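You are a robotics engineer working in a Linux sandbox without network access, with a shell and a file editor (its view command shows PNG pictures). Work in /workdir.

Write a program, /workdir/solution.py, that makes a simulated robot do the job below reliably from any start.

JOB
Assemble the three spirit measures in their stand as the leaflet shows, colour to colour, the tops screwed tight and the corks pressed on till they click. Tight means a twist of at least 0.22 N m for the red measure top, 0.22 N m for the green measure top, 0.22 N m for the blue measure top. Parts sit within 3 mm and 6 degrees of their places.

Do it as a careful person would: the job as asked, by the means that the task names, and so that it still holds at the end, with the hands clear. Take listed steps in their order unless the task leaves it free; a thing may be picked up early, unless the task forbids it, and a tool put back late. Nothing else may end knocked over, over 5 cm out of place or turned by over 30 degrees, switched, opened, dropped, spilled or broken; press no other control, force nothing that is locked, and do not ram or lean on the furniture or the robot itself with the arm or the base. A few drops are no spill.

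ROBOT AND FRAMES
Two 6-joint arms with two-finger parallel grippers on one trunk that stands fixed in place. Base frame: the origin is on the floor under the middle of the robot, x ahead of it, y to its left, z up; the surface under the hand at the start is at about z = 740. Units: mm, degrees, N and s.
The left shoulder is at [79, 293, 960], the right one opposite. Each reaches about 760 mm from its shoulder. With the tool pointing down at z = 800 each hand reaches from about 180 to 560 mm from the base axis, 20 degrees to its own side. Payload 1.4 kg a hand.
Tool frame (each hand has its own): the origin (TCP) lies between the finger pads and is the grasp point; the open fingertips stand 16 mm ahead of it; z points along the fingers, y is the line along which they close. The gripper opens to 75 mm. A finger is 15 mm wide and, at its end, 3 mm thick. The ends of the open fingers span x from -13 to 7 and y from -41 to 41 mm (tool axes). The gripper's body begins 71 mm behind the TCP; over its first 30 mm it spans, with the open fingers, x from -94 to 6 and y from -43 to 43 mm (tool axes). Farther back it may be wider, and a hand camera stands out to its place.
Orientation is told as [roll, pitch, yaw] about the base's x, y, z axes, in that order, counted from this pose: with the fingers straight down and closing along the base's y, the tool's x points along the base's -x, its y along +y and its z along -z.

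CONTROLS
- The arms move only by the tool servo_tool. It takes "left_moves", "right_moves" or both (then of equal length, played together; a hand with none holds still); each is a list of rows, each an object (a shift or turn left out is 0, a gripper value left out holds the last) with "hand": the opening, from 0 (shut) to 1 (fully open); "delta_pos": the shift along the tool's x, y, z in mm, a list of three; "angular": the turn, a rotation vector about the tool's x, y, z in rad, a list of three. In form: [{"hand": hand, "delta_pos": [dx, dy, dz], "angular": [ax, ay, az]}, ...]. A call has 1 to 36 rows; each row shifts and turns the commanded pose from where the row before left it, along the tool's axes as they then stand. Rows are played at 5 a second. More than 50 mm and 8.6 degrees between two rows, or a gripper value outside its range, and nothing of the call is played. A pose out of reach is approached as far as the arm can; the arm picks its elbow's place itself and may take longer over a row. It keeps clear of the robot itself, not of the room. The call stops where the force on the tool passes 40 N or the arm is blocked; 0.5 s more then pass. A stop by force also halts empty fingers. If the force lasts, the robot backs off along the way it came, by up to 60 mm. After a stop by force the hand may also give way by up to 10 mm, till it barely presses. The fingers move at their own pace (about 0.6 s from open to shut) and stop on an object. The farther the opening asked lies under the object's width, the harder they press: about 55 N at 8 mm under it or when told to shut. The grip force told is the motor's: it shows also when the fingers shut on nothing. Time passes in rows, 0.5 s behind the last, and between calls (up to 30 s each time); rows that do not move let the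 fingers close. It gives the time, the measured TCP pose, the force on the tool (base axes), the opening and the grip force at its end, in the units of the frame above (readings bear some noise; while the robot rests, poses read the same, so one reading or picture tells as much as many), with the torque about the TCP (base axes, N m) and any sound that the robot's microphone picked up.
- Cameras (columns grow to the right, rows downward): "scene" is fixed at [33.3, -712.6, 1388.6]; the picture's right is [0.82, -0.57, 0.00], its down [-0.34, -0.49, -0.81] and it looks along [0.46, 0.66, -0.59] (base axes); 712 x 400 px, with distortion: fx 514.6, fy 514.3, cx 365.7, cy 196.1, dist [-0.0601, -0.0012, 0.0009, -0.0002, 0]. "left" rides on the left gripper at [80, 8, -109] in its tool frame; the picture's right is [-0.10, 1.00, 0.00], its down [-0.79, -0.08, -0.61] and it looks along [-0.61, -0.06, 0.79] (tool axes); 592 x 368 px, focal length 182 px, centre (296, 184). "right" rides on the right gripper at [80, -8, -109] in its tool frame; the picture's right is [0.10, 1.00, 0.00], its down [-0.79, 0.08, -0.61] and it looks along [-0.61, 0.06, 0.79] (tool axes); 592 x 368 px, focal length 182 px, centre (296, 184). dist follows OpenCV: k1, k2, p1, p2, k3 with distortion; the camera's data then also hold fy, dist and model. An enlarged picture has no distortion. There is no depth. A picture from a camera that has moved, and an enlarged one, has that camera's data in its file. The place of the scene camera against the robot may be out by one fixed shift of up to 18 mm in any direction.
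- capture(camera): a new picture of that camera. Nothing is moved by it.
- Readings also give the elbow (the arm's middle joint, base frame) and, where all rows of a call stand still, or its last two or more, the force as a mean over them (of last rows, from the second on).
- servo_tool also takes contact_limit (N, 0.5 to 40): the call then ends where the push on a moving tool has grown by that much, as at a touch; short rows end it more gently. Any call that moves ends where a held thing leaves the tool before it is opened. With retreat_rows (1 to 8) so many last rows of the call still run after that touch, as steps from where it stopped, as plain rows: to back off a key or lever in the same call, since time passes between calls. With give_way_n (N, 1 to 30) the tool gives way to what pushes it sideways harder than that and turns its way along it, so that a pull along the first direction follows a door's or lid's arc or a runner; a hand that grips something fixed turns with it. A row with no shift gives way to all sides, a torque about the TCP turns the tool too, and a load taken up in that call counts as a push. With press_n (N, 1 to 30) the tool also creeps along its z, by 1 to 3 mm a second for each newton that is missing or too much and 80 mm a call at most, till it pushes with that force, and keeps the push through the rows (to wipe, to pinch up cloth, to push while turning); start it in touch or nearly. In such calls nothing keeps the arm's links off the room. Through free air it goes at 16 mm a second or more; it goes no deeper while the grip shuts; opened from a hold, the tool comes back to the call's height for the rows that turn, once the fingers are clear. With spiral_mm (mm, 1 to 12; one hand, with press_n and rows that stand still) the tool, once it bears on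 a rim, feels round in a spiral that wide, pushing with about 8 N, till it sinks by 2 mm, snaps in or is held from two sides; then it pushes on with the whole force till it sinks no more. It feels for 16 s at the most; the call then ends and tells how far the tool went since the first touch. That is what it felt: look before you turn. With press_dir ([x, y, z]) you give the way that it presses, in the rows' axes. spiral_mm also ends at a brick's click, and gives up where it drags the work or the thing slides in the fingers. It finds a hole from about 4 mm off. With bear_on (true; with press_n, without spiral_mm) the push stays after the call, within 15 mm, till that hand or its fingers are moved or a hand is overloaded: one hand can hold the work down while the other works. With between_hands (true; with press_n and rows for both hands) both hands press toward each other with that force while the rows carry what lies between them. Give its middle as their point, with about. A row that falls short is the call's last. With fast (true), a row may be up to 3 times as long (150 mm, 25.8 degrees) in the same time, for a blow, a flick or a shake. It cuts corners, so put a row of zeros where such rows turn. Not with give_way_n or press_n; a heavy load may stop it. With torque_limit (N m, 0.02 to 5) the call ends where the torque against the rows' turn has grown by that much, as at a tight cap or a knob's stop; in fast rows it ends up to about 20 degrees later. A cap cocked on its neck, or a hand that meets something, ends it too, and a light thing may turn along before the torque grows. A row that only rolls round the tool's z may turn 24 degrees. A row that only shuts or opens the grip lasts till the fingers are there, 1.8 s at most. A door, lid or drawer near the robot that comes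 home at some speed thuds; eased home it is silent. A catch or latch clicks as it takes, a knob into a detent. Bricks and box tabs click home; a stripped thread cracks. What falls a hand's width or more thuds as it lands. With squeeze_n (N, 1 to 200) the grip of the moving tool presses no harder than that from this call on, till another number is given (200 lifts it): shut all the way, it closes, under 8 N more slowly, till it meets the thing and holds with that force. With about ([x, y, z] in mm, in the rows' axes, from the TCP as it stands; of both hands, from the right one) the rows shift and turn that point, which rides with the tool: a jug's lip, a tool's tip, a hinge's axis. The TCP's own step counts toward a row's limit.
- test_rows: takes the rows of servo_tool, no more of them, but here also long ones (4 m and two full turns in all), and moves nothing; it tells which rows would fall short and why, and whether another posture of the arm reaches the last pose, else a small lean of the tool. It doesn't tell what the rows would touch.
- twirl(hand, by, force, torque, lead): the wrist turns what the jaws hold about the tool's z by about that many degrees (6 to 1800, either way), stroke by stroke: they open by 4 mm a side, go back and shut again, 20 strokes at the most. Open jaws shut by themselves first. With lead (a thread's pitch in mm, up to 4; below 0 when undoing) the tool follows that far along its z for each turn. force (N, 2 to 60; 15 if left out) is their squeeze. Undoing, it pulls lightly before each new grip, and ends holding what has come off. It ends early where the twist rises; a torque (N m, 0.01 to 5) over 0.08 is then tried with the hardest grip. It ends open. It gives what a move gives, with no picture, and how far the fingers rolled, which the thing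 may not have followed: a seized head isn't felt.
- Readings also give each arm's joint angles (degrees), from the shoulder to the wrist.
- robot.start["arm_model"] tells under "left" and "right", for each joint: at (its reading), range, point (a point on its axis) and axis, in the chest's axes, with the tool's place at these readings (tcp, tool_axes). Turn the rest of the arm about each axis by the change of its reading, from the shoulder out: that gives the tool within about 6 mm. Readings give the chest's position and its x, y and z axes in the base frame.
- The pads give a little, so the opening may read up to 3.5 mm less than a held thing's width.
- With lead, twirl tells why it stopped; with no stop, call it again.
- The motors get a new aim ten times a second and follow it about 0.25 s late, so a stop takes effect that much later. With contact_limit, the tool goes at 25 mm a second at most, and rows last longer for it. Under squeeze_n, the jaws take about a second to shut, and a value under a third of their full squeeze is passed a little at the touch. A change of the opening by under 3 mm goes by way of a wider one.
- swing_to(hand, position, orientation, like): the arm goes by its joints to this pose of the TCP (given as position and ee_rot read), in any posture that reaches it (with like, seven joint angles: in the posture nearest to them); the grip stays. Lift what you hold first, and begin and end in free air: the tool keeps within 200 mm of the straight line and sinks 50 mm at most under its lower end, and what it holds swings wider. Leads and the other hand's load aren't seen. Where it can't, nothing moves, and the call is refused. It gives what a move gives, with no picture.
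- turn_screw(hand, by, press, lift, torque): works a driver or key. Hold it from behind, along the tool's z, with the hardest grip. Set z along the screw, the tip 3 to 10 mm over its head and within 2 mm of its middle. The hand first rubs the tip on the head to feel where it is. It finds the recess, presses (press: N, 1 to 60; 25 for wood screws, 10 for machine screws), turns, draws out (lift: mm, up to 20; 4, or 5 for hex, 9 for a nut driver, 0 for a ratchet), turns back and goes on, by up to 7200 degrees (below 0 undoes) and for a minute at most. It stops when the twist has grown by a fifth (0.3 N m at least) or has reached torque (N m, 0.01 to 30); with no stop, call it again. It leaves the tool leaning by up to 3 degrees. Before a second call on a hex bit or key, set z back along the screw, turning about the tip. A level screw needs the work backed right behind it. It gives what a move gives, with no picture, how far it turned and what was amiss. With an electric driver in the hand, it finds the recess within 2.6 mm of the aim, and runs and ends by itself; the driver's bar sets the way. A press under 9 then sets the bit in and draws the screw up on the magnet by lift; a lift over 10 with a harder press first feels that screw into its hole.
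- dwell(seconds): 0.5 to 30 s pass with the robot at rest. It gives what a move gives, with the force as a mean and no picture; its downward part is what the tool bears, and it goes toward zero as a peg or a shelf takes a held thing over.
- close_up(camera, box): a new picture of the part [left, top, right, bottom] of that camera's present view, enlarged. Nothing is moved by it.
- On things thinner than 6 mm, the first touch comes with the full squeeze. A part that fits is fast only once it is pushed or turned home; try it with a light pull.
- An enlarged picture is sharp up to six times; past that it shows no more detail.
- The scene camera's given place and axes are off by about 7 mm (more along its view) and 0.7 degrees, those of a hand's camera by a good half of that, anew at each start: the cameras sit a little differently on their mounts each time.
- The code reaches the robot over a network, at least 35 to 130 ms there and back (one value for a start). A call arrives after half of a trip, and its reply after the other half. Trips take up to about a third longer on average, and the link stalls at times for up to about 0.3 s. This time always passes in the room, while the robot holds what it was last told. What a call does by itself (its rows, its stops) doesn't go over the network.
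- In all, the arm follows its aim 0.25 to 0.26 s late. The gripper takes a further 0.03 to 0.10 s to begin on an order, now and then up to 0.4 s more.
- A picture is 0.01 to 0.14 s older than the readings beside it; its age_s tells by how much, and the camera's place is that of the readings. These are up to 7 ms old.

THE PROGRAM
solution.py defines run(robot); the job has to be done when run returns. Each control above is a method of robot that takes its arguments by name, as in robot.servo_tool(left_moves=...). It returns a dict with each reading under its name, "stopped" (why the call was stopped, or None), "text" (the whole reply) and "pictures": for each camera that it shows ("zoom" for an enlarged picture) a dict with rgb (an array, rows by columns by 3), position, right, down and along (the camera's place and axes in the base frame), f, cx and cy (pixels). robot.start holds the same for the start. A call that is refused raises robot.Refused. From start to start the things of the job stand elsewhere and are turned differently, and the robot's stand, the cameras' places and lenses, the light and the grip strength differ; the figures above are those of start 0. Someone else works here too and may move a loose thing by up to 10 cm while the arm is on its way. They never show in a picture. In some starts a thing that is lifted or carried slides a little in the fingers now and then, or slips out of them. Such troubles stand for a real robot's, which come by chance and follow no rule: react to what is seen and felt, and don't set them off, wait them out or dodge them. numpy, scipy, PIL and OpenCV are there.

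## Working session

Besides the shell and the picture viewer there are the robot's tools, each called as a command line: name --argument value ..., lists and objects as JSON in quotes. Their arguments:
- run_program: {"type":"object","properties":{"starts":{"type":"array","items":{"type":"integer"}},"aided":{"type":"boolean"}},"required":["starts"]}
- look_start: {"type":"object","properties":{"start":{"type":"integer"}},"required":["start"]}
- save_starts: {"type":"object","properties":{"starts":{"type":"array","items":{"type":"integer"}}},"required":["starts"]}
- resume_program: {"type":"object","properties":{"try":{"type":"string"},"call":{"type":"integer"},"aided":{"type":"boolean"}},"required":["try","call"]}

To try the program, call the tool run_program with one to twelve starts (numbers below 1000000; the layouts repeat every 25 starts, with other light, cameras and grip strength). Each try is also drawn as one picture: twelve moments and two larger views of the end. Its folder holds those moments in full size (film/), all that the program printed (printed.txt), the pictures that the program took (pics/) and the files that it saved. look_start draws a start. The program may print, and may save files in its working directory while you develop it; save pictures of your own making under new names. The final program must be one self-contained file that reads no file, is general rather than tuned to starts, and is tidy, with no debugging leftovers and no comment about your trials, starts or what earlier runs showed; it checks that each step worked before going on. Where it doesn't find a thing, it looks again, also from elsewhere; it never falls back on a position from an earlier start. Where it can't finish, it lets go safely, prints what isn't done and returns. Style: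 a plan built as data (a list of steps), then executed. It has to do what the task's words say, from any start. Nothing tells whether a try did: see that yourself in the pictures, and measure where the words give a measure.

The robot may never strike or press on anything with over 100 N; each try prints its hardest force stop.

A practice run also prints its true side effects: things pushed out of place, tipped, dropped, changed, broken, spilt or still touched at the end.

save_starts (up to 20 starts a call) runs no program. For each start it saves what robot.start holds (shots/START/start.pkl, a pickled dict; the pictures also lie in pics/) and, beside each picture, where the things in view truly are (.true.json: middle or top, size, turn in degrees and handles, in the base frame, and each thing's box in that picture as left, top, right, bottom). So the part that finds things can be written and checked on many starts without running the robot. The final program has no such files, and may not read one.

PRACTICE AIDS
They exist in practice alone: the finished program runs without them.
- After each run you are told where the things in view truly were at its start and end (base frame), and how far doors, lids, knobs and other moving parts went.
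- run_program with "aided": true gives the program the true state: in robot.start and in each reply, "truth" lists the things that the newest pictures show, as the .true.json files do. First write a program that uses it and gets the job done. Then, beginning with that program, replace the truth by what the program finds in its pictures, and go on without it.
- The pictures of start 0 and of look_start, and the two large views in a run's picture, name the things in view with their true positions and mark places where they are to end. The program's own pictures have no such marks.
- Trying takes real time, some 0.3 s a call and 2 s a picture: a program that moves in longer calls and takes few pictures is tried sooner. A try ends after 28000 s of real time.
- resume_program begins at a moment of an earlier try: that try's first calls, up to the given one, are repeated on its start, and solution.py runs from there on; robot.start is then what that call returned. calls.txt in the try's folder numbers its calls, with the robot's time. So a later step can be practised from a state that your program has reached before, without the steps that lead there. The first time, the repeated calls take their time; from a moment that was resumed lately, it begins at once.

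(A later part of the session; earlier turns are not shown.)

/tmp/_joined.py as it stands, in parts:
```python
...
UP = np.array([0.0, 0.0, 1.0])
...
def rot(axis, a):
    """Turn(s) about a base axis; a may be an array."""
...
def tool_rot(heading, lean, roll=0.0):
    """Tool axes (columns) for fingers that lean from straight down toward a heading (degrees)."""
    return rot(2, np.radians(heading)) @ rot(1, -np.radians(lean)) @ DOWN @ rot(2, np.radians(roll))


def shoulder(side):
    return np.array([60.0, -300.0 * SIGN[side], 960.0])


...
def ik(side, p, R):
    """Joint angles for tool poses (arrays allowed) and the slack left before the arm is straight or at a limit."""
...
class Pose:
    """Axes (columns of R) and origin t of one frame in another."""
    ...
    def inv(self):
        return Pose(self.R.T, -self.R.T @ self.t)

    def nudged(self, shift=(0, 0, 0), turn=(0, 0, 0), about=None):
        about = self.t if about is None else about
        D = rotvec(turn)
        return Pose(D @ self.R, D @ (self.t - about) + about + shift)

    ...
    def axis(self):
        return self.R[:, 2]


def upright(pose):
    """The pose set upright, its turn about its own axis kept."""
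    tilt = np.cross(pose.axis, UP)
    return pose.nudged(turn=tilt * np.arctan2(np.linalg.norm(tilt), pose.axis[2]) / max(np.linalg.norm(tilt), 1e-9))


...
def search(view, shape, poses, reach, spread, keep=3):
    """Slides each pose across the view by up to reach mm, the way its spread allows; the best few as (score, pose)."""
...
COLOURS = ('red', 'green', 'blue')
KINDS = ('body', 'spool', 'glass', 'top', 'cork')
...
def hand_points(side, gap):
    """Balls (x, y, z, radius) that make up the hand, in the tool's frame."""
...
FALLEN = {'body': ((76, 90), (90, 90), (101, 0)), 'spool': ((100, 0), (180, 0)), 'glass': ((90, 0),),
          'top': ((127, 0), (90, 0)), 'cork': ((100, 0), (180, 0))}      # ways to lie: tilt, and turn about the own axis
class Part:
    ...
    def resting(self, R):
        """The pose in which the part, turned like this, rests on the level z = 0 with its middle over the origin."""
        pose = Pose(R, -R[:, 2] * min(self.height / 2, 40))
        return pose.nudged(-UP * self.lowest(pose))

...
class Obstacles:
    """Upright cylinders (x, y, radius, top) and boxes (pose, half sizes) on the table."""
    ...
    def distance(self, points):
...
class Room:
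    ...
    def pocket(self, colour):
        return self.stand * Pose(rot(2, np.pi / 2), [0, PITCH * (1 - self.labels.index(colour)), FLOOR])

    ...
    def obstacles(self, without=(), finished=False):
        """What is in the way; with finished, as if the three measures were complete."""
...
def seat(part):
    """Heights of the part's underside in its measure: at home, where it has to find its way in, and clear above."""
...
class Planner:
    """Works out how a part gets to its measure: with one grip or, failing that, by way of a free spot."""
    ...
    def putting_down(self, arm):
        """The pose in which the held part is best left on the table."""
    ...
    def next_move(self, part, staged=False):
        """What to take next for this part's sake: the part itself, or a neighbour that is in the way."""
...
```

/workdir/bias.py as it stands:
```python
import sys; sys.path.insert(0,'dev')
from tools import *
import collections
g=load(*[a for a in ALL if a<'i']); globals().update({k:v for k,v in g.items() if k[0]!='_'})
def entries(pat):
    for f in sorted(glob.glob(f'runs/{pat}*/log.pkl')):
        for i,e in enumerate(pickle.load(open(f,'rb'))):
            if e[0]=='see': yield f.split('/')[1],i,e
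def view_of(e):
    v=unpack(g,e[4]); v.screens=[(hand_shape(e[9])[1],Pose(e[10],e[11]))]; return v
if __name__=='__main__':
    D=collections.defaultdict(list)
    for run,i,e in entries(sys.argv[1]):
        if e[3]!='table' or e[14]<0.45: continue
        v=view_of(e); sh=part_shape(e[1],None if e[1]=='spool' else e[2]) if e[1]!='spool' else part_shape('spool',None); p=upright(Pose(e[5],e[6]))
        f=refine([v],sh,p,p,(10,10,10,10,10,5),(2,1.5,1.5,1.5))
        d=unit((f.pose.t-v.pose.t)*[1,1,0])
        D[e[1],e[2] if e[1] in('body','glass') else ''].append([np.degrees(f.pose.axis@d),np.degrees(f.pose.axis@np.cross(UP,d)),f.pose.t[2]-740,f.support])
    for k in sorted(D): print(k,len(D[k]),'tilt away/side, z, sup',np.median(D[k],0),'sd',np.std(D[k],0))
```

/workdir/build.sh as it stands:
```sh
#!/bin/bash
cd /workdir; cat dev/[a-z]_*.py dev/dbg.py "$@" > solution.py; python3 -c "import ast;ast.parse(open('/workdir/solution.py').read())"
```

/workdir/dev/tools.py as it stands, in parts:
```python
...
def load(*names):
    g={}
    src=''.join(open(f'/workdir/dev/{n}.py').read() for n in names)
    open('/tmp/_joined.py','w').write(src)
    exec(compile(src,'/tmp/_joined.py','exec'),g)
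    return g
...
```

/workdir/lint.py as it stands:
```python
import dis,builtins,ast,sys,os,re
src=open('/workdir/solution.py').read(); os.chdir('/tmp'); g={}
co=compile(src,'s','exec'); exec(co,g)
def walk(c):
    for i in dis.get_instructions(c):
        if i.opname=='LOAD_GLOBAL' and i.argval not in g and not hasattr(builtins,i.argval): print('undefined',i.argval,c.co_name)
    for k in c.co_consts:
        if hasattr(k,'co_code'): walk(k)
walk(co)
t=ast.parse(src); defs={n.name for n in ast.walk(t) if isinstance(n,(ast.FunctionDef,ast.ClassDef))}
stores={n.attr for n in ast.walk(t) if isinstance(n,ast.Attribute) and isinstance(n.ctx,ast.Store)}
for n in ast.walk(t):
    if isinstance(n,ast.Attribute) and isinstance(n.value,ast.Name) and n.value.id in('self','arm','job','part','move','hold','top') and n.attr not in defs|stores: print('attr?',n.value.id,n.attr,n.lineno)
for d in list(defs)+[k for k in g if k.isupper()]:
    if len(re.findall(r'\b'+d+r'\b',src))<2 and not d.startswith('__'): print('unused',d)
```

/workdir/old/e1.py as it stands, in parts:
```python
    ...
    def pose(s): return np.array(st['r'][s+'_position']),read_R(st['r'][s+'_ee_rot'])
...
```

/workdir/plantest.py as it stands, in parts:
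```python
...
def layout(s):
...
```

```bash
cd /workdir; cat > lietest.py <<'EOF'
from plantest import *
rng=np.random.default_rng(int(sys.argv[1]))
for kind in sys.argv[2].split(','):
  for tilt,turn in FALLEN[kind]:
    for rep in range(3):
        arms,room=layout(int(rng.integers(0,20))); pl=Planner(arms,room); t0=time.time()
        col=COLOURS[rng.integers(3)]; p=room.parts[kind,col]
        for k in KINDS[:KINDS.index(kind)]:
            for c in COLOURS: q=room.parts[k,c]; q.pose=room.pocket(c)*Pose(t=UP*seat(q)[0]); q.place='stand'
        while True:
            xy=np.array([rng.uniform(300,500),rng.uniform(-350,350)])
            if room.obstacles([p]).distance(np.r_[xy,745][None])[0]>50: break
        hd=rng.uniform(0,360)
        p.pose=p.resting(rot(2,np.radians(hd))@rot(1,np.radians(tilt))@rot(2,np.radians(turn))).nudged([*xy,740])
        out=[]
        for _ in range(5):
            try: m=pl.next_move(p)
            except Stuck as e: out.append('<<%s>>'%e); break
            lean=np.degrees(np.arccos(-m.hold.pose.axis[2]))
            tool=m.part.pose*m.hold.pose
            s=f"{'*' if m.target else ''}{m.part.colour[0]}{m.part.kind[0]}{m.arm.side[0].upper()} lean{lean:.0f} down{np.degrees(np.arccos(-tool.axis[2])):.0f} m{m.merit:.0f}"
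            if not m.target: out.append(s); break
            a=m.arm; a.held,a.grasp,a.width=m.part,m.hold.pose.inv(),m.hold.width; m.part.place='hand'
            try: tg=pl.putting_down(a)
            except Stuck as e: out.append(s+'<<%s>>'%e); break
            tl=np.degrees(np.arccos(tg.axis[2])); out.append(s+' ->tilt%.0f down%.0f'%(tl,np.degrees(np.arccos(-(tg*m.hold.pose).axis[2]))))
            a.held=None; q=m.part; q.place='table'; q.staged=True
            if tl<45: q.pose=Pose(upright(tg).R,[*tg.t[:2],740])
            else:
                t_,u_=np.radians(FALLEN[q.kind][0]); q.pose=q.resting(rot(2,np.arctan2(tg.axis[1],tg.axis[0]))@rot(1,t_)@rot(2,u_)).nudged([*tg(UP*min(q.height/2,40))[:2],740])
        print(kind,tilt,xy.round(),'hd%.0f'%(hd),' | '.join(out),'%.0fs'%(time.time()-t0),flush=True)
EOF
(timeout 550 python3 lietest.py 1 body,glass > /tmp/l1.txt 2>&1 &) ; timeout 550 python3 lietest.py 2 spool,top,cork > /tmp/l2.txt 2>&1; sleep 5; cat /tmp/l1.txt /tmp/l2.txt
```

```text
body 76 [385. 229.] hd147 *gbR lean80 down37 m12 ->tilt8 down72 | gbL lean34 down34 m14 2s
body 76 [ 391. -256.] hd145 *gbL lean48 down70 m10 ->tilt0 down48 | gbL lean34 down34 m14 2s
body 76 [352. 175.] hd101 *rbL lean56 down29 m14 ->tilt0 down56 | rbR lean28 down28 m15 2s
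body 90 [323.  86.] hd280 *gbL lean80 down10 m12 ->tilt8 down72 | gbL lean34 down34 m14 2s
body 90 [312.  99.] hd307 *gbL lean80 down18 m12 ->tilt8 down72 | gbR lean28 down28 m14 3s
body 90 [402.   8.] hd271 *gbL lean80 down18 m11 ->tilt8 down72 | gbR lean28 down28 m15 2s
body 101 [464. 128.] hd283 *rbL lean80 down31 m10 ->tilt12 down68 | rbL lean34 down34 m14 2s
body 101 [316. 249.] hd310 *rbL lean80 down22 m11 ->tilt12 down68 | rbL lean28 down28 m15 2s
body 101 [ 394. -158.] hd3 *bbR lean80 down26 m3 ->tilt12 down68 | bbR lean16 down16 m15 2s
glass 90 [444. 235.] hd101 *ggL lean72 down18 m11 ->tilt16 down56 | ggR lean22 down22 m15 2s
glass 90 [428. 214.] hd347 *rgL lean96 down6 m6 ->tilt86 down10 | *rgL lean64 down26 m11 ->tilt12 down52 | rgL lean22 down22 m15 4s
glass 90 [349. 188.] hd76 *rgL lean72 down29 m5 ->tilt16 down56 | rgL lean34 down34 m15 2s
spool 100 [318.  70.] hd262 *rsL lean80 down20 m6 ->tilt28 down52 | rsR lean28 down28 m14 2s
spool 100 [ 311. -158.] hd237 *rsR lean82 down18 m5 ->tilt92 down10 | *rsR lean72 down28 m10 ->tilt24 down48 | rsR lean28 down28 m14 4s
spool 100 [434. -54.] hd228 *gsR lean82 down18 m5 ->tilt102 down20 | *gsR lean72 down28 m9 ->tilt24 down48 | gsR lean28 down28 m14 4s
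spool 180 [402. 274.] hd279 *bsL lean180 down0 m6 ->tilt140 down40 | *bsL lean72 down28 m10 ->tilt24 down48 | bsR lean22 down22 m14 4s
spool 180 [ 439. -275.] hd38 *rsR lean180 down0 m6 ->tilt140 down40 | *rsR lean80 down20 m6 ->tilt28 down52 | rsR lean28 down28 m14 4s
spool 180 [381.  12.] hd214 *rsL lean180 down0 m6 ->tilt140 down40 | *rsL lean72 down28 m9 ->tilt24 down48 | rsR lean28 down28 m14 5s
top 127 [388. 275.] hd221 *btL lean96 down32 m4 ->tilt40 down56 | btR lean34 down34 m13 2s
top 127 [400. 135.] hd122 *btL lean138 down11 m6 ->tilt138 down0 | *btL lean96 down31 m6 ->tilt40 down56 | btR lean22 down22 m13 5s
top 127 [ 343. -280.] hd14 *gtR lean96 down31 m6 ->tilt40 down56 | gtR lean28 down28 m13 2s
top 90 [391. 278.] hd301 *btL lean72 down18 m12 ->tilt24 down48 | btR lean22 down22 m13 3s
top 90 [336.  73.] hd41 *gtL lean72 down19 m12 ->tilt24 down48 | gtL lean28 down28 m13 3s
top 90 [390.  -8.] hd223 *rtL lean72 down18 m12 ->tilt24 down48 | rtL lean34 down34 m13 3s
cork 100 [415.  82.] hd182 *gcL lean82 down18 m5 ->tilt102 down20 | *gcR lean80 down20 m11 ->tilt28 down52 | gcL lean34 down34 m14 4s
cork 100 [345. 132.] hd200 *bcL lean72 down29 m5 ->tilt20 down52 | bcR lean22 down22 m15 2s
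cork 100 [359. 299.] hd282 *rcL lean80 down20 m11 ->tilt28 down52 | rcL lean34 down34 m14 2s
cork 180 [ 359. -343.] hd298 *rcR lean166 down14 m6 ->tilt136 down30 | *rcR lean80 down20 m11 ->tilt28 down52 | rcL lean34 down34 m14 5s
cork 180 [311. 337.] hd161 *rcL lean166 down14 m6 ->tilt126 down40 | *rcL lean80 down20 m11 ->tilt28 down52 | rcL lean34 down34 m14 4s
cork 180 [310. -77.] hd132 *rcR lean180 down0 m6 ->tilt140 down40 | *rcR lean80 down20 m11 ->tilt28 down52 | rcL lean22 down22 m15 5s
```

```bash
cd /workdir; ./build.sh; python3 lint.py
```

```text
undefined STATE run
undefined STATE run
```

run_program --starts '[6,9,14,16]'

```text
start 6: the program ran to its end; ended at 1445 s after 894 calls; force stops 0; side effects: none; picture: runs/020_start6/film.png
truly, at the start (base frame, mm): red measure body middle [703.0, 183.0, 781.0], turned 121.0 degrees; valve spool middle [311.0, -116.0, 750.0], turned -18.0 degrees; short sight glass middle [558.0, 249.0, 758.0], turned 56.0 degrees; green measure body middle [481.0, 400.0, 788.0], turned -131.0 degrees; valve spool middle [340.0, -8.0, 750.0], turned -35.0 degrees; medium sight glass middle [434.0, 42.0, 764.0], turned -86.0 degrees; blue measure body middle [303.0, 132.0, 797.0], turned 157.0 degrees; valve spool middle [410.0, 265.0, 750.0], turned -17.0 degrees; tall sight glass middle [409.0, 168.0, 774.0], turned -41.0 degrees; red measure top middle [456.0, -466.0, 757.0], turned 67.0 degrees; red collared cork middle [358.0, -420.0, 754.0], turned -35.0 degrees; green measure top middle [431.0, -167.0, 757.0], turned -131.0 degrees; green collared cork middle [548.0, -285.0, 754.0], turned -16.0 degrees; blue measure top middle [787.0, -454.0, 757.0], turned 109.0 degrees; blue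 collared cork middle [349.0, -62.0, 754.0], turned 81.0 degrees
truly, at the end (base frame, mm): red measure body middle [549.0, 56.0, 789.0], turned 90.0 degrees; valve spool middle [549.0, -134.0, 803.0], turned -39.0 degrees; short sight glass middle [550.0, 56.0, 806.0], turned 35.0 degrees; green measure body middle [550.0, -40.0, 796.0], turned -91.0 degrees; valve spool middle [550.0, 56.0, 803.0], turned -5.0 degrees; medium sight glass middle [550.0, -40.0, 812.0], turned -129.0 degrees; blue measure body middle [549.0, -134.0, 805.0], turned 90.0 degrees; valve spool middle [549.0, -40.0, 803.0], turned -47.0 degrees; tall sight glass middle [550.0, -135.0, 822.0], turned -78.0 degrees; red measure top middle [456.0, -466.0, 757.0], turned 67.0 degrees; red collared cork middle [358.0, -420.0, 754.0], turned -35.0 degrees; green measure top middle [550.0, -40.0, 854.0], turned -146.0 degrees; green collared cork middle [550.0, -40.0, 865.0], turned 16.0 degrees; blue measure top middle [792.0, -464.0, 757.0], turned 112.0 degrees; blue collared cork middle [349.0, -62.0, 754.0], turned 81.0 degrees
Not done: fitting the top of the red measure (the red top is not seen where it was).
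Not done: screwing the red top tight (an earlier step failed).
Not done: fitting the top of the blue measure (the blue top cannot be reached).
Not done: screwing the blue top tight (an earlier step failed).
Not done: fitting the cork of the red measure (an earlier step failed).
Not done: fitting the cork of the blue measure (an earlier step failed).
Not done: checking the red measure (an earlier step failed).
Not done: checking the blue measure (an earlier step failed).

start 9: the program ran to its end; ended at 2144 s after 1388 calls; force stops 0; side effects: none; picture: runs/020_start9/film.png
truly, at the start (base frame, mm): red measure body middle [472.0, 236.0, 781.0], turned 111.0 degrees; valve spool middle [392.0, 136.0, 750.0], turned -88.0 degrees; short sight glass middle [457.0, 495.0, 758.0], turned -41.0 degrees; green measure body middle [555.0, 417.0, 788.0], turned -17.0 degrees; valve spool middle [333.0, -233.0, 750.0], turned -11.0 degrees; medium sight glass middle [431.0, 344.0, 764.0], turned 123.0 degrees; blue measure body middle [432.0, -8.0, 797.0], turned 27.0 degrees; valve spool middle [617.0, 93.0, 750.0], turned 119.0 degrees; tall sight glass middle [571.0, 216.0, 774.0], turned 1.0 degrees; red measure top middle [661.0, -382.0, 757.0], turned 168.0 degrees; red collared cork middle [382.0, -153.0, 754.0], turned 145.0 degrees; green measure top middle [250.0, -312.0, 757.0], turned -43.0 degrees; green collared cork middle [421.0, -245.0, 754.0], turned 91.0 degrees; blue measure top middle [631.0, -98.0, 757.0], turned -178.0 degrees; blue collared cork middle [541.0, -279.0, 754.0], turned -172.0 degrees; pink pane middle [424.0, -778.0, 750.0], turned -54.0 degrees
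truly, at the end (base frame, mm): red measure body middle [550.0, 106.0, 789.0], turned 89.0 degrees; valve spool middle [550.0, 106.0, 803.0], turned -86.0 degrees; short sight glass middle [550.0, 106.0, 806.0], turned -105.0 degrees; green measure body middle [550.0, 10.0, 796.0], turned -92.0 degrees; valve spool middle [550.0, -84.0, 803.0], turned -1.0 degrees; medium sight glass middle [550.0, 10.0, 812.0], turned 71.0 degrees; blue measure body middle [550.0, -84.0, 805.0], turned 88.0 degrees; valve spool middle [550.0, 9.0, 803.0], turned 91.0 degrees; tall sight glass middle [550.0, -84.0, 822.0], turned -28.0 degrees; red measure top middle [550.0, 106.0, 841.0], turned -120.0 degrees; red collared cork middle [550.0, 106.0, 852.0], turned 178.0 degrees; green measure top middle [550.0, 10.0, 854.0], turned -3.0 degrees; green collared cork middle [550.0, 10.0, 865.0], turned 109.0 degrees; blue measure top middle [550.0, -84.0, 873.0], turned 174.0 degrees; blue collared cork middle [550.0, -84.0, 884.0], turned -153.0 degrees; pink pane middle [424.0, -778.0, 750.0], turned -54.0 degrees
The three measures are assembled.

start 14: the program ran to its end; ended at 2157 s after 1437 calls; force stops 0; side effects: none; picture: runs/020_start14/film.png
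truly, at the start (base frame, mm): red measure body middle [484.0, 318.0, 781.0], turned 165.0 degrees; valve spool middle [451.0, -57.0, 750.0], turned -58.0 degrees; short sight glass middle [283.0, 134.0, 758.0], turned 99.0 degrees; green measure body middle [577.0, 319.0, 788.0], turned -46.0 degrees; valve spool middle [245.0, 285.0, 750.0], turned 11.0 degrees; medium sight glass middle [632.0, 170.0, 764.0], turned -102.0 degrees; blue measure body middle [369.0, 29.0, 797.0], turned 94.0 degrees; valve spool middle [400.0, -275.0, 750.0], turned 173.0 degrees; tall sight glass middle [565.0, 224.0, 774.0], turned -169.0 degrees; red measure top middle [372.0, -425.0, 757.0], turned 106.0 degrees; red collared cork middle [629.0, -125.0, 754.0], turned 102.0 degrees; green measure top middle [382.0, -116.0, 757.0], turned 142.0 degrees; green collared cork middle [597.0, -378.0, 754.0], turned -159.0 degrees; blue measure top middle [645.0, -9.0, 757.0], turned -151.0 degrees; blue collared cork middle [454.0, -360.0, 754.0], turned -97.0 degrees
truly, at the end (base frame, mm): red measure body middle [550.0, 105.0, 789.0], turned 88.0 degrees; valve spool middle [551.0, 10.0, 803.0], turned -48.0 degrees; short sight glass middle [549.0, 105.0, 806.0], turned 137.0 degrees; green measure body middle [550.0, 10.0, 796.0], turned -92.0 degrees; valve spool middle [550.0, 106.0, 803.0], turned 60.0 degrees; medium sight glass middle [550.0, 10.0, 812.0], turned -54.0 degrees; blue measure body middle [550.0, -85.0, 805.0], turned 88.0 degrees; valve spool middle [550.0, -85.0, 803.0], turned -168.0 degrees; tall sight glass middle [550.0, -85.0, 822.0], turned 166.0 degrees; red measure top middle [550.0, 105.0, 841.0], turned 123.0 degrees; red collared cork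 middle [550.0, 105.0, 852.0], turned 64.0 degrees; green measure top middle [550.0, 10.0, 854.0], turned 144.0 degrees; green collared cork middle [550.0, 10.0, 865.0], turned -123.0 degrees; blue measure top middle [550.0, -85.0, 873.0], turned -146.0 degrees; blue collared cork middle [550.0, -85.0, 884.0], turned -68.0 degrees; pink pane middle [424.0, -778.0, 750.0], turned -54.0 degrees
The three measures are assembled.

start 16: the program ran to its end; ended at 2191 s after 1444 calls; force stops 0; side effects: none; picture: runs/020_start16/film.png
truly, at the start (base frame, mm): red measure body middle [475.0, 521.0, 781.0], turned 87.0 degrees; valve spool middle [564.0, 334.0, 750.0], turned -32.0 degrees; short sight glass middle [599.0, 247.0, 758.0], turned -43.0 degrees; green measure body middle [498.0, 404.0, 788.0], turned -136.0 degrees; valve spool middle [470.0, 167.0, 750.0], turned 1.0 degrees; medium sight glass middle [640.0, 126.0, 764.0], turned -59.0 degrees; blue measure body middle [401.0, 310.0, 797.0], turned -22.0 degrees; valve spool middle [424.0, 199.0, 750.0], turned 158.0 degrees; tall sight glass middle [338.0, 167.0, 774.0], turned -165.0 degrees; red measure top middle [244.0, -281.0, 757.0], turned -158.0 degrees; red collared cork middle [447.0, -213.0, 754.0], turned 62.0 degrees; green measure top middle [321.0, -76.0, 757.0], turned 54.0 degrees; green collared cork middle [376.0, -446.0, 754.0], turned -155.0 degrees; blue measure top middle [664.0, 4.0, 757.0], turned 84.0 degrees; blue collared cork middle [475.0, 105.0, 754.0], turned 114.0 degrees; scrap tray middle [510.0, 865.0, 753.0], turned -90.0 degrees
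truly, at the end (base frame, mm): red measure body middle [550.0, 106.0, 789.0], turned 88.0 degrees; valve spool middle [550.0, -85.0, 803.0], turned -58.0 degrees; short sight glass middle [550.0, 106.0, 806.0], turned -79.0 degrees; green measure body middle [550.0, 10.0, 796.0], turned -92.0 degrees; valve spool middle [550.0, 10.0, 803.0], turned -10.0 degrees; medium sight glass middle [550.0, 10.0, 812.0], turned -77.0 degrees; blue measure body middle [550.0, -84.0, 805.0], turned -92.0 degrees; valve spool middle [550.0, 106.0, 803.0], turned 140.0 degrees; tall sight glass middle [550.0, -84.0, 822.0], turned 155.0 degrees; red measure top middle [550.0, 106.0, 841.0], turned -94.0 degrees; red collared cork middle [550.0, 106.0, 852.0], turned 90.0 degrees; green measure top middle [550.0, 10.0, 854.0], turned 55.0 degrees; green collared cork middle [550.0, 10.0, 865.0], turned -111.0 degrees; blue measure top middle [550.0, -84.0, 873.0], turned 72.0 degrees; blue collared cork middle [550.0, -84.0, 884.0], turned 135.0 degrees; pink pane middle [424.0, -778.0, 750.0], turned -54.0 degrees
The three measures are assembled.
```

```bash
cd /workdir; python3 st.py 020; grep -n "TROUBLE\|PICK\|SET DOWN" runs/020_start6/out.txt | tail -40
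```

```text
020_start14 miss:gspool(0.0,0.3) <the blue body is not seen in its place 806.9> miss:rtop(0.0,-0.1) T1072:0.53/-0.3 T1072:0.55/-0.1 T990:0.52/-0.3 miss:bcork(0.0,-0.6) END 2156.7 1437
020_start16 miss:bbody(0.0,0.7) miss:bspool(0.0,-0.2) T990:0.63/-0.2 T1072:0.56/-0.2 T990:0.52/-0.5 miss:bcork(0.0,-0.5) END 2191.3 1444
020_start6 <the red body is not seen where it was 203.5> miss:bbody(0.0,-0.3) <the red top is not seen where it was 779.9> <the red top is not seen where it was 852.2> <the red top is not seen where it was 873.2> <the red top is not seen where it was 896.4> <the red top is not seen where it was 948.5> <the red top is not seen where it was 970.0> T990:0.53/-0.2 <the fingers missed the blue top 1350.9> <the blue top cannot be reached 1357.4> <the blue top cannot be reached 1363.5> <the blue top cannot be reached 1368.2> <the blue top cannot be reached 1372.7> <the blue top cannot be reached 1377.2> END 1445.2 894
020_start9 <the blue top is not seen where it was 244.6> T990:0.72/-0.2 T990:0.45/-0.3 T1072:0.51/0.7 END 2144.2 1388
aligns body 14 [2. 2. 3. 3. 3.]
aligns cork 12 [1.   1.55 2.5  3.   3.  ]
aligns glass 12 [2.   2.   2.   2.45 3.  ]
aligns spool 14 [2.   2.   3.   5.35 6.  ]
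aligns top 11 [2. 2. 3. 5. 6.]
grip off body 12 [0.14 0.23 1.12 2.46 3.43]
grip off cork 10 [0.57 0.62 1.07 4.05 6.07]
grip off glass 12 [0.39 0.4  0.89 2.06 2.13]
grip off spool 13 [0.55 0.56 1.   4.72 8.57]
grip off top 14 [ 0.51  0.54  1.11  5.87 11.64]
in body 14 0.86
in cork 12 0.83
in glass 12 1.00
in spool 14 0.86
in top 11 0.91
sits r body 12 [0.23 0.3  0.62 1.15 1.25]
sits r cork 30 [0.   0.03 0.16 1.17 1.83]
sits r glass 12 [0.06 0.16 0.44 0.59 0.65]
sits r spool 12 [0.21 0.25 0.44 0.63 0.67]
sits r top 10 [0.18 0.19 0.46 1.11 1.25]
sits tilt body 12 [0.3  0.3  0.4  0.44 0.5 ]
sits tilt cork 30 [0.   0.   0.1  1.21 1.3 ]
sits tilt glass 12 [0.1  0.1  0.35 0.5  0.5 ]
sits tilt spool 12 [0.1  0.1  0.2  0.39 0.5 ]
sits tilt top 10 [0.1 0.1 0.2 0.2 0.2]
sits z body 12 [-0.3  -0.22 -0.05  0.07  0.12]
sits z cork 30 [-0.93 -0.3   0.21  0.44  1.57]
sits z glass 12 [0.1  0.12 0.23 0.44 0.45]
sits z spool 12 [-0.09 -0.05  0.04  0.5   0.9 ]
sits z top 10 [3.39 3.41 3.51 3.64 3.66]
sup FIT body body 80 [0.56 0.59 0.65 0.72 0.72]
sup FIT cork body 10 [0.37 0.4  0.46 0.52 0.53]
sup FIT cork cork 77 [0.47 0.51 0.72 0.81 0.83]
sup FIT cork top 77 [0.47 0.52 0.65 0.8  0.87]
sup FIT glass body 74 [0.17 0.38 0.49 0.64 0.71]
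sup FIT glass glass 74 [0.48 0.56 0.68 0.77 0.78]
sup FIT spool body 89 [0.49 0.54 0.63 0.73 0.75]
sup FIT spool spool 89 [0.5  0.59 0.73 0.83 0.85]
sup FIT top glass 79 [0.5  0.54 0.68 0.73 0.76]
sup FIT top top 69 [0.56 0.57 0.71 0.85 0.86]
sup HLD body body 12 [0.58 0.6  0.68 0.75 0.76]
sup HLD cork cork 10 [0.52 0.55 0.7  0.82 0.82]
sup HLD glass glass 12 [0.52 0.54 0.76 0.81 0.82]
sup HLD spool spool 13 [0.58 0.58 0.71 0.82 0.84]
sup HLD top top 13 [0.54 0.55 0.75 0.83 0.85]
sup PIC body body 37 [0.1  0.58 0.69 0.75 0.76]
sup PIC cork cork 32 [0.61 0.63 0.73 0.82 0.83]
sup PIC glass glass 38 [0.42 0.47 0.71 0.79 0.82]
sup PIC spool spool 41 [0.44 0.52 0.66 0.79 0.8 ]
sup PIC top top 56 [0.   0.1  0.72 0.83 0.84]
sup SCR top glass 154 [0.45 0.47 0.62 0.76 0.77]
sup SCR top top 154 [0.56 0.61 0.7  0.78 0.81]
sup SET spool spool 2 [0.7 0.7 0.7 0.7 0.7]
sup SET top top 6 [0.69 0.7  0.74 0.78 0.78]
sup rod 10 [0.   0.2  0.58 0.7  0.71]
sup stand 164 [0.39 0.64 0.75 0.81 0.83]
37:PICK red body left merit 10.0 [699.8  189.33 738.42] lean 46  155.5
39:TROUBLE the red body is not seen where it was 203.5
42:PICK red body left merit 14.5 [651.24 219.16 734.02] lean 34  213.0
72:PICK green body left merit 13.2 [477.57 404.66 738.36] lean 40  266.1
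105:PICK blue body right merit 15.4 [304.21 131.54 738.51] lean 22  196.1
148:PICK spool for the red measure left merit 14.1 [342.33  -7.02 740.06] lean 28  335.6
178:PICK spool for the green measure left merit 13.3 [408.1  270.34 738.79] lean 40  472.3
208:PICK spool for the blue measure right merit 14.1 [ 313.16 -118.39  738.92] lean 22  419.3
235:PICK red glass left merit 15.4 [555.41 255.15 735.29] lean 28  536.3
270:PICK green glass right merit 14.5 [436.65  44.27 737.8 ] lean 34  587.9
305:PICK blue glass right merit 14.5 [409.97 170.7  737.98] lean 34  713.6
340:PICK red top left merit 7.8 [718.59 180.86 742.16] lean 46  653.2
342:TROUBLE the red top is not seen where it was 779.9
353:PICK red top left merit 3.5 [552.34  57.71 761.38] lean 72 staging 839.7
355:TROUBLE the red top is not seen where it was 852.2
358:PICK red top left merit 0.7 [510.63  50.02 765.88] lean 96 staging 863.0
360:TROUBLE the red top is not seen where it was 873.2
363:PICK red top left merit 1.7 [497.67  54.4  765.78] lean 110 staging 883.8
367:TROUBLE the red top is not seen where it was 896.4
376:PICK red top left merit 1.7 [496.11  75.76 766.39] lean 82 staging 940.1
378:TROUBLE the red top is not seen where it was 948.5
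382:PICK red top left merit 0.2 [510.02  67.04 765.91] lean 82 staging 959.2
384:TROUBLE the red top is not seen where it was 970.0
386:PICK green top right merit 12.9 [ 434.82 -165.03  738.97] lean 34  934.8
524:PICK blue top right merit 2.5 [ 795.29 -447.69  735.82] lean 67 staging 1326.4
534:TROUBLE the fingers missed the blue top 1350.9
536:TROUBLE the blue top cannot be reached 1357.4
538:TROUBLE the blue top cannot be reached 1363.5
540:TROUBLE the blue top cannot be reached 1368.2
542:TROUBLE the blue top cannot be reached 1372.7
544:TROUBLE the blue top cannot be reached 1377.2
546:PICK green cork right merit 14.3 [ 553.36 -283.06  736.54] lean 34  1381.8
```

```bash
cd /workdir; sed -n 14,42p runs/020_start6/out.txt; sed -n 338,386p runs/020_start6/out.txt;  sed -n 520,538p runs/020_start6/out.txt; cat sv2.py
```

```text
  stand sup 0.80 [-1.24 -0.13 -0.96]
  stand sup 0.84 [-0.62 -0.71 -0.89]
cal [  3.7  -36.03  -1.18   0.75] [ 1.12 -0.04  0.64  0.21  0.97 -1.76  2.03 -0.38 -0.29 -0.04  0.    0.02] [ 0.98 -0.52  0.86 -1.85  0.61 -5.17  2.36  0.77  5.86  0.13 -0.44 -0.17] 79.6
leaflet (array([ 700.59, -101.59,  739.59]), array([ 0.  ,  0.01, -0.14]))
  scan blue body [304.21 131.54 738.51] sup 0.72 203 blue [ 0. -0.  1.]
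  scan spool for the red measure [342.33  -7.02 740.06] sup 0.87 101 None [0.   0.01 1.  ]
  scan green body [477.57 404.66 738.36] sup 0.77 196 green [-0.01  0.    1.  ]
  scan spool for the green measure [408.1  270.34 738.79] sup 0.85 114 None [-0.  0.  1.]
  scan blue glass [409.97 170.7  737.98] sup 0.72 521 blue [0.   0.01 1.  ]
  scan green glass [436.65  44.27 737.8 ] sup 0.60 370 green [0.   0.01 1.  ]
  scan blue top [416.41 133.53 740.01] sup 0.35 187 blue [-0.02  0.01  1.  ]
  scan red top [718.59 180.86 742.16] sup 0.46 136 red [-0.01  0.    1.  ]
  scan red body [699.8  189.33 738.42] sup 0.64 185 red [-0.  0.  1.]
  scan green top [546.6   50.92 740.14] sup 0.16 100 None [-0. -0.  1.]
  scan red glass [555.41 255.15 735.29] sup 0.76 472 red [ 0.01 -0.    1.  ]
  scan red cork [ 365.64 -419.91  739.32] sup 0.86 181 red [0.   0.01 1.  ]
  scan spool for the blue measure [ 313.16 -118.39  738.92] sup 0.87 114 None [0. 0. 1.]
  scan blue cork [350.54 -64.45 738.2 ] sup 0.86 122 blue [-0.  0.  1.]
  scan green top [ 434.82 -165.03  738.97] sup 0.78 182 green [ 0. -0.  1.]
  scan green cork [ 553.36 -283.06  736.54] sup 0.79 209 green [0.   0.01 1.  ]
  scan blue top [ 795.29 -447.69  735.82] sup 0.85 167 blue [0.01 0.   1.  ]
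CHECKPOINT 95 make_room () trims 0
CHECKPOINT 95 fit ('body', 'red') trims 0
PICK red body left merit 10.0 [699.8  189.33 738.42] lean 46  155.5
   see red body sup 0.10 194 [ 1.45  7.98 -0.34] [-0.02 -0.14 -1.34]
TROUBLE the red body is not seen where it was 203.5
CHECKPOINT 102 fit ('body', 'red') trims 0
  scan red body [651.24 219.16 734.02] sup 0.70 185 red [-0.01  0.01  1.  ]
PICK red body left merit 14.5 [651.24 219.16 734.02] lean 34  213.0
  SITS blue glass [0.35 0.39 0.13] tilt 0.5
CHECKPOINT 512 fit ('top', 'red') trims 100
PICK red top left merit 7.8 [718.59 180.86 742.16] lean 46  653.2
   see red top sup 0.07 282 [-4.05  1.37  7.62] [ 0.12 -0.2   0.09]
TROUBLE the red top is not seen where it was 779.9
CHECKPOINT 519 fit ('top', 'red') trims 100
  scan red top [795.66  71.49 761.39] sup 0.99 27 None [0.04 1.   0.06]
  scan red top [809.42  70.96 761.46] sup 0.99 27 None [0.04 1.   0.06]
  scan red top [818.7   70.6  761.51] sup 0.99 27 None [0.04 1.   0.06]
  scan red top [583.02 -58.22 761.53] sup 0.89 40 None [0.34 0.94 0.  ]
  scan red top [589.36  10.64 765.92] sup 0.47 121 green [-0.78 -0.01 -0.62]
  scan red top [593.47  60.26 758.07] sup 0.39 91 red [ 1.   -0.05 -0.06]
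  scan red top [508.73 136.06 763.3 ] sup 0.34 156 red [ 0.01 -0.99 -0.11]
  scan red top [586.2   11.06 765.86] sup 0.47 108 blue [-0.8  -0.01 -0.6 ]
  scan red top [552.34  57.71 761.38] sup 0.51 65 red [-0.01  1.   -0.01]
PICK red top left merit 3.5 [552.34  57.71 761.38] lean 72 staging 839.7
   see red top sup 0.00 0 [0. 0. 0.] [0. 0. 0.]
TROUBLE the red top is not seen where it was 852.2
CHECKPOINT 559 fit ('top', 'red') trims 100
  scan red top [510.63  50.02 765.88] sup 0.47 148 red [-0.81 -0.01 -0.59]
PICK red top left merit 0.7 [510.63  50.02 765.88] lean 96 staging 863.0
   see red top sup 0.28 281 [ 5.12 -1.74  3.64] [ 0.08 -6.95 -0.  ]
TROUBLE the red top is not seen where it was 873.2
CHECKPOINT 568 fit ('top', 'red') trims 100
  scan red top [497.67  54.4  765.78] sup 0.53 125 red [-0.8  -0.01 -0.6 ]
PICK red top left merit 1.7 [497.67  54.4  765.78] lean 110 staging 883.8
   see red top sup 0.56 271 [-4.47  2.88  8.53] [ 0.12 -1.31 -0.22]
  off [ -4.79   2.59 -37.21]
   see red top sup 0.16 297 [-8.01  1.58 -1.42] [-0.26  1.08  0.48]
TROUBLE the red top is not seen where it was 896.4
CHECKPOINT 579 fit ('top', 'red') trims 100
  scan red top [533.69 -39.54 763.7 ] sup 0.53 125 green [-0.78 -0.01 -0.63]
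  scan red top [602.22  60.15 761.65] sup 0.57 57 green [-0.3   0.95  0.  ]
  scan red top [577.17  56.72 761.46] sup 0.50 61 None [ 0.15 -0.99 -0.  ]
  scan red top [580.08 100.77 759.53] sup 0.35 72 red [0.61 0.79 0.  ]
  scan red top [521.23  43.76 766.01] sup 0.20 129 red [-0.83  0.05 -0.56]
  scan red top [547.23  82.21 766.22] sup 0.31 70 blue [-0.77 -0.1  -0.64]
  scan red top [496.11  75.76 766.39] sup 0.54 103 red [-0.79 -0.01 -0.62]
PICK red top left merit 1.7 [496.11  75.76 766.39] lean 82 staging 940.1
   see red top sup 0.11 232 [11.42 -4.89  7.16] [-0.42 -0.35  0.84]
TROUBLE the red top is not seen where it was 948.5
CHECKPOINT 600 fit ('top', 'red') trims 100
  scan red top [532.47 -29.35 762.39] sup 0.30 110 red [-0.83  0.06 -0.56]
  scan red top [510.02  67.04 765.91] sup 0.55 175 red [-0.82 -0.01 -0.58]
PICK red top left merit 0.2 [510.02  67.04 765.91] lean 82 staging 959.2
   see red top sup 0.12 235 [ 8.31 -3.16  6.36] [-0.5   3.76  0.99]
TROUBLE the red top is not seen where it was 970.0
CHECKPOINT 610 fit ('top', 'green') trims 100
PICK green top right merit 12.9 [ 434.82 -165.03  738.97] lean 34  934.8
   see green top sup 0.66 350 [ 0.16 -0.5  -0.39] [0.35 0.4  0.  ]
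   see green glass sup 0.66 345 [-0.48 -0.03 -0.97] [0.09 0.5  0.07]
  TIGHT [np.float64(0.0), np.float64(-0.03), np.float64(-0.020000000000000004), np.float64(0.0), np.float64(0.525)] gap -0.18
CHECKPOINT 817 fit ('top', 'blue') trims 132
PICK blue top right merit 2.5 [ 795.29 -447.69  735.82] lean 67 staging 1326.4
   see blue top sup 0.76 255 [ 1.54 -1.49 -2.34] [-0.16  0.16  0.04]
  off [  3.72  -0.29 -45.4 ]
   see blue top sup 0.66 256 [ 1.98 -0.7  -0.16] [-0.08 -0.07  0.06]
  off [ 3.42 -5.06 -8.9 ]
   see blue top sup 0.77 260 [ 0.09 -0.34 -0.04] [-0.    0.04 -0.01]
  off [-3.39 -4.78 -8.56]
   see blue top sup 0.76 261 [ 0.28 -0.62 -0.08] [-0.01 -0.01  0.01]
  off [-3.35 -4.8  -8.56]
  gripped 0.0 0.2 [-5.04 -4.21 -9.61]
TROUBLE the fingers missed the blue top 1350.9
CHECKPOINT 833 fit ('top', 'blue') trims 132
TROUBLE the blue top cannot be reached 1357.4
CHECKPOINT 836 fit ('top', 'blue') trims 132
TROUBLE the blue top cannot be reached 1363.5
import sys
from bias import *
# sv2.py run t0 t1 kinds cols scale [step]
run,t0,t1,kinds,cols,sc=sys.argv[1],float(sys.argv[2]),float(sys.argv[3]),sys.argv[4].split(','),int(sys.argv[5]),float(sys.argv[6])
E=[(i,e) for r,i,e in entries(run+'/../'+run) if t0<=e[15]<=t1 and e[1] in kinds] if 0 else [(i,e) for i,e in enumerate(pickle.load(open(f'runs/{run}/log.pkl','rb'))) if e[0]=='see' and t0<=e[15]<=t1 and e[1] in kinds]
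if len(sys.argv)>7: E=[E[k] for k in eval('np.r_['+sys.argv[7]+']')]
ims=[draw(view_of(e),[(part_shape(e[1],None if e[1]=='spool' else e[2]),Pose(e[5],e[6]))],sc,text=f'{i} t{e[15]:.0f} {e[3]} {e[14]:.2f}') for i,e in E]
print(len(ims)); mont(ims,cols)
```

```bash
cd /workdir; cat > scanstat.py <<'EOF'
import re,glob,json,sys,collections,numpy as np,pickle
np.set_printoptions(precision=2,suppress=True,linewidth=170)
num=lambda s:[float(x) for x in re.findall(r'-?\d+\.?\d*(?:e-?\d+)?',s)]
T=collections.defaultdict(list); F=collections.defaultdict(list)
for f in sorted(sum([glob.glob(f'runs/{a}*/out.txt') for a in sys.argv[1:]],[])):
    s=int(f.split('start')[1].split('/')[0])%25
    th={}
    for j in glob.glob(f'shots/{s}/pics/*.true.json'):
        for t in json.load(open(j))['things']: th[t['name'],tuple(t['centre'])]=t
    for l in open(f):
        if l.startswith('CHECKPOINT') and 'survey' not in l: break
        m=re.match(r'  scan (.*?) \[(.*?)\] sup (\S+) (\d+) (\S+)',l)
        if not m: continue
        kind=[k for k in ('body','spool','glass','top','cork') if k in m[1]][0]; col=re.search('red|green|blue',m[1])[0]
        if m[5]!=(col if kind!='spool' else 'None'): continue
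        p=np.array(num(m[2])); ok=any(kind in n and np.linalg.norm(np.array(c[:2])-p[:2])<22 for n,c in th)
        (T if ok else F)[kind].append((float(m[3]),int(m[4])))
for k in T: print(k,'true',len(T[k]),sorted(T[k])[:8],'mincount',min(c for _,c in T[k]),'\n   false',sorted(F[k])[::-1][:8])
EOF
python3 scanstat.py 01 02
cat > reach.py <<'EOF'
from plantest import *
arms,room=layout(6); ob=Obstacles([],[])
for roll in (0,15,25,45,70,90):
  best=(0,)
  for lean in range(45,89):
    for hd in range(-30,31,5):
      for sg in (1,-1):
        R=tool_rot(hd,lean,sg*roll); b=hand_points('right',0)
        for name,pt,z in (('x',np.array([0,0,12.5]),766),):
            ds=np.arange(700,790,1.0); t=shoulder('right')*[1,1,0]+np.c_[ds,0*ds,z+0*ds]-R@pt
            ok=ik('right',t,np.tile(R,(len(ds),1,1)))[1]>4
            bb=b[b[:,3]>2]; cl=((bb[:,:3]@R.T+t[0])[:,2]-bb[:,3]).min()-740
            if ok.any() and cl>4: best=max(best,(ds[ok].max(),lean,hd,sg*roll,round(cl,1)))
  print(roll,best)
EOF
python3 reach.py
```

```text
spool true 53 [(0.77, 97), (0.77, 157), (0.8, 110), (0.8, 146), (0.81, 92), (0.81, 106), (0.81, 146), (0.82, 93)] mincount 70 
   false [(0.88, 106), (0.87, 110), (0.85, 119), (0.84, 114), (0.27, 54), (0.22, 55)]
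glass true 52 [(0.46, 302), (0.49, 264), (0.5, 243), (0.51, 288), (0.51, 317), (0.52, 403), (0.53, 345), (0.54, 290)] mincount 243 
   false [(0.79, 413), (0.76, 333), (0.75, 263), (0.73, 360), (0.58, 425), (0.26, 276), (0.23, 264)]
body true 51 [(0.63, 142), (0.63, 216), (0.63, 253), (0.64, 185), (0.64, 244), (0.65, 183), (0.65, 192), (0.65, 193)] mincount 136 
   false [(0.8, 203), (0.78, 181), (0.76, 193), (0.71, 198), (0.71, 191), (0.66, 186)]
top true 50 [(0.59, 102), (0.6, 121), (0.62, 112), (0.63, 131), (0.63, 180), (0.64, 119), (0.65, 146), (0.68, 136)] mincount 102 
   false [(0.81, 170), (0.79, 188), (0.79, 131), (0.79, 121), (0.73, 125), (0.52, 33), (0.46, 136), (0.35, 187)]
cork true 50 [(0.66, 144), (0.72, 147), (0.73, 152), (0.74, 180), (0.75, 153), (0.75, 163), (0.76, 163), (0.76, 177)] mincount 118 
   false [(0.87, 180), (0.86, 181), (0.84, 197), (0.84, 181), (0.79, 227), (0.78, 252), (0.77, 180), (0.32, 37)]
0 (np.float64(716.0), 56, 5, 0, np.float64(6.4))
15 (np.float64(723.0), 58, 10, -15, np.float64(5.2))
25 (np.float64(731.0), 60, 10, -25, np.float64(5.4))
45 (np.float64(751.0), 67, 10, -45, np.float64(5.0))
70 (np.float64(764.0), 76, 15, -70, np.float64(5.5))
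90 (np.float64(765.0), 74, 15, -90, np.float64(4.6))
```

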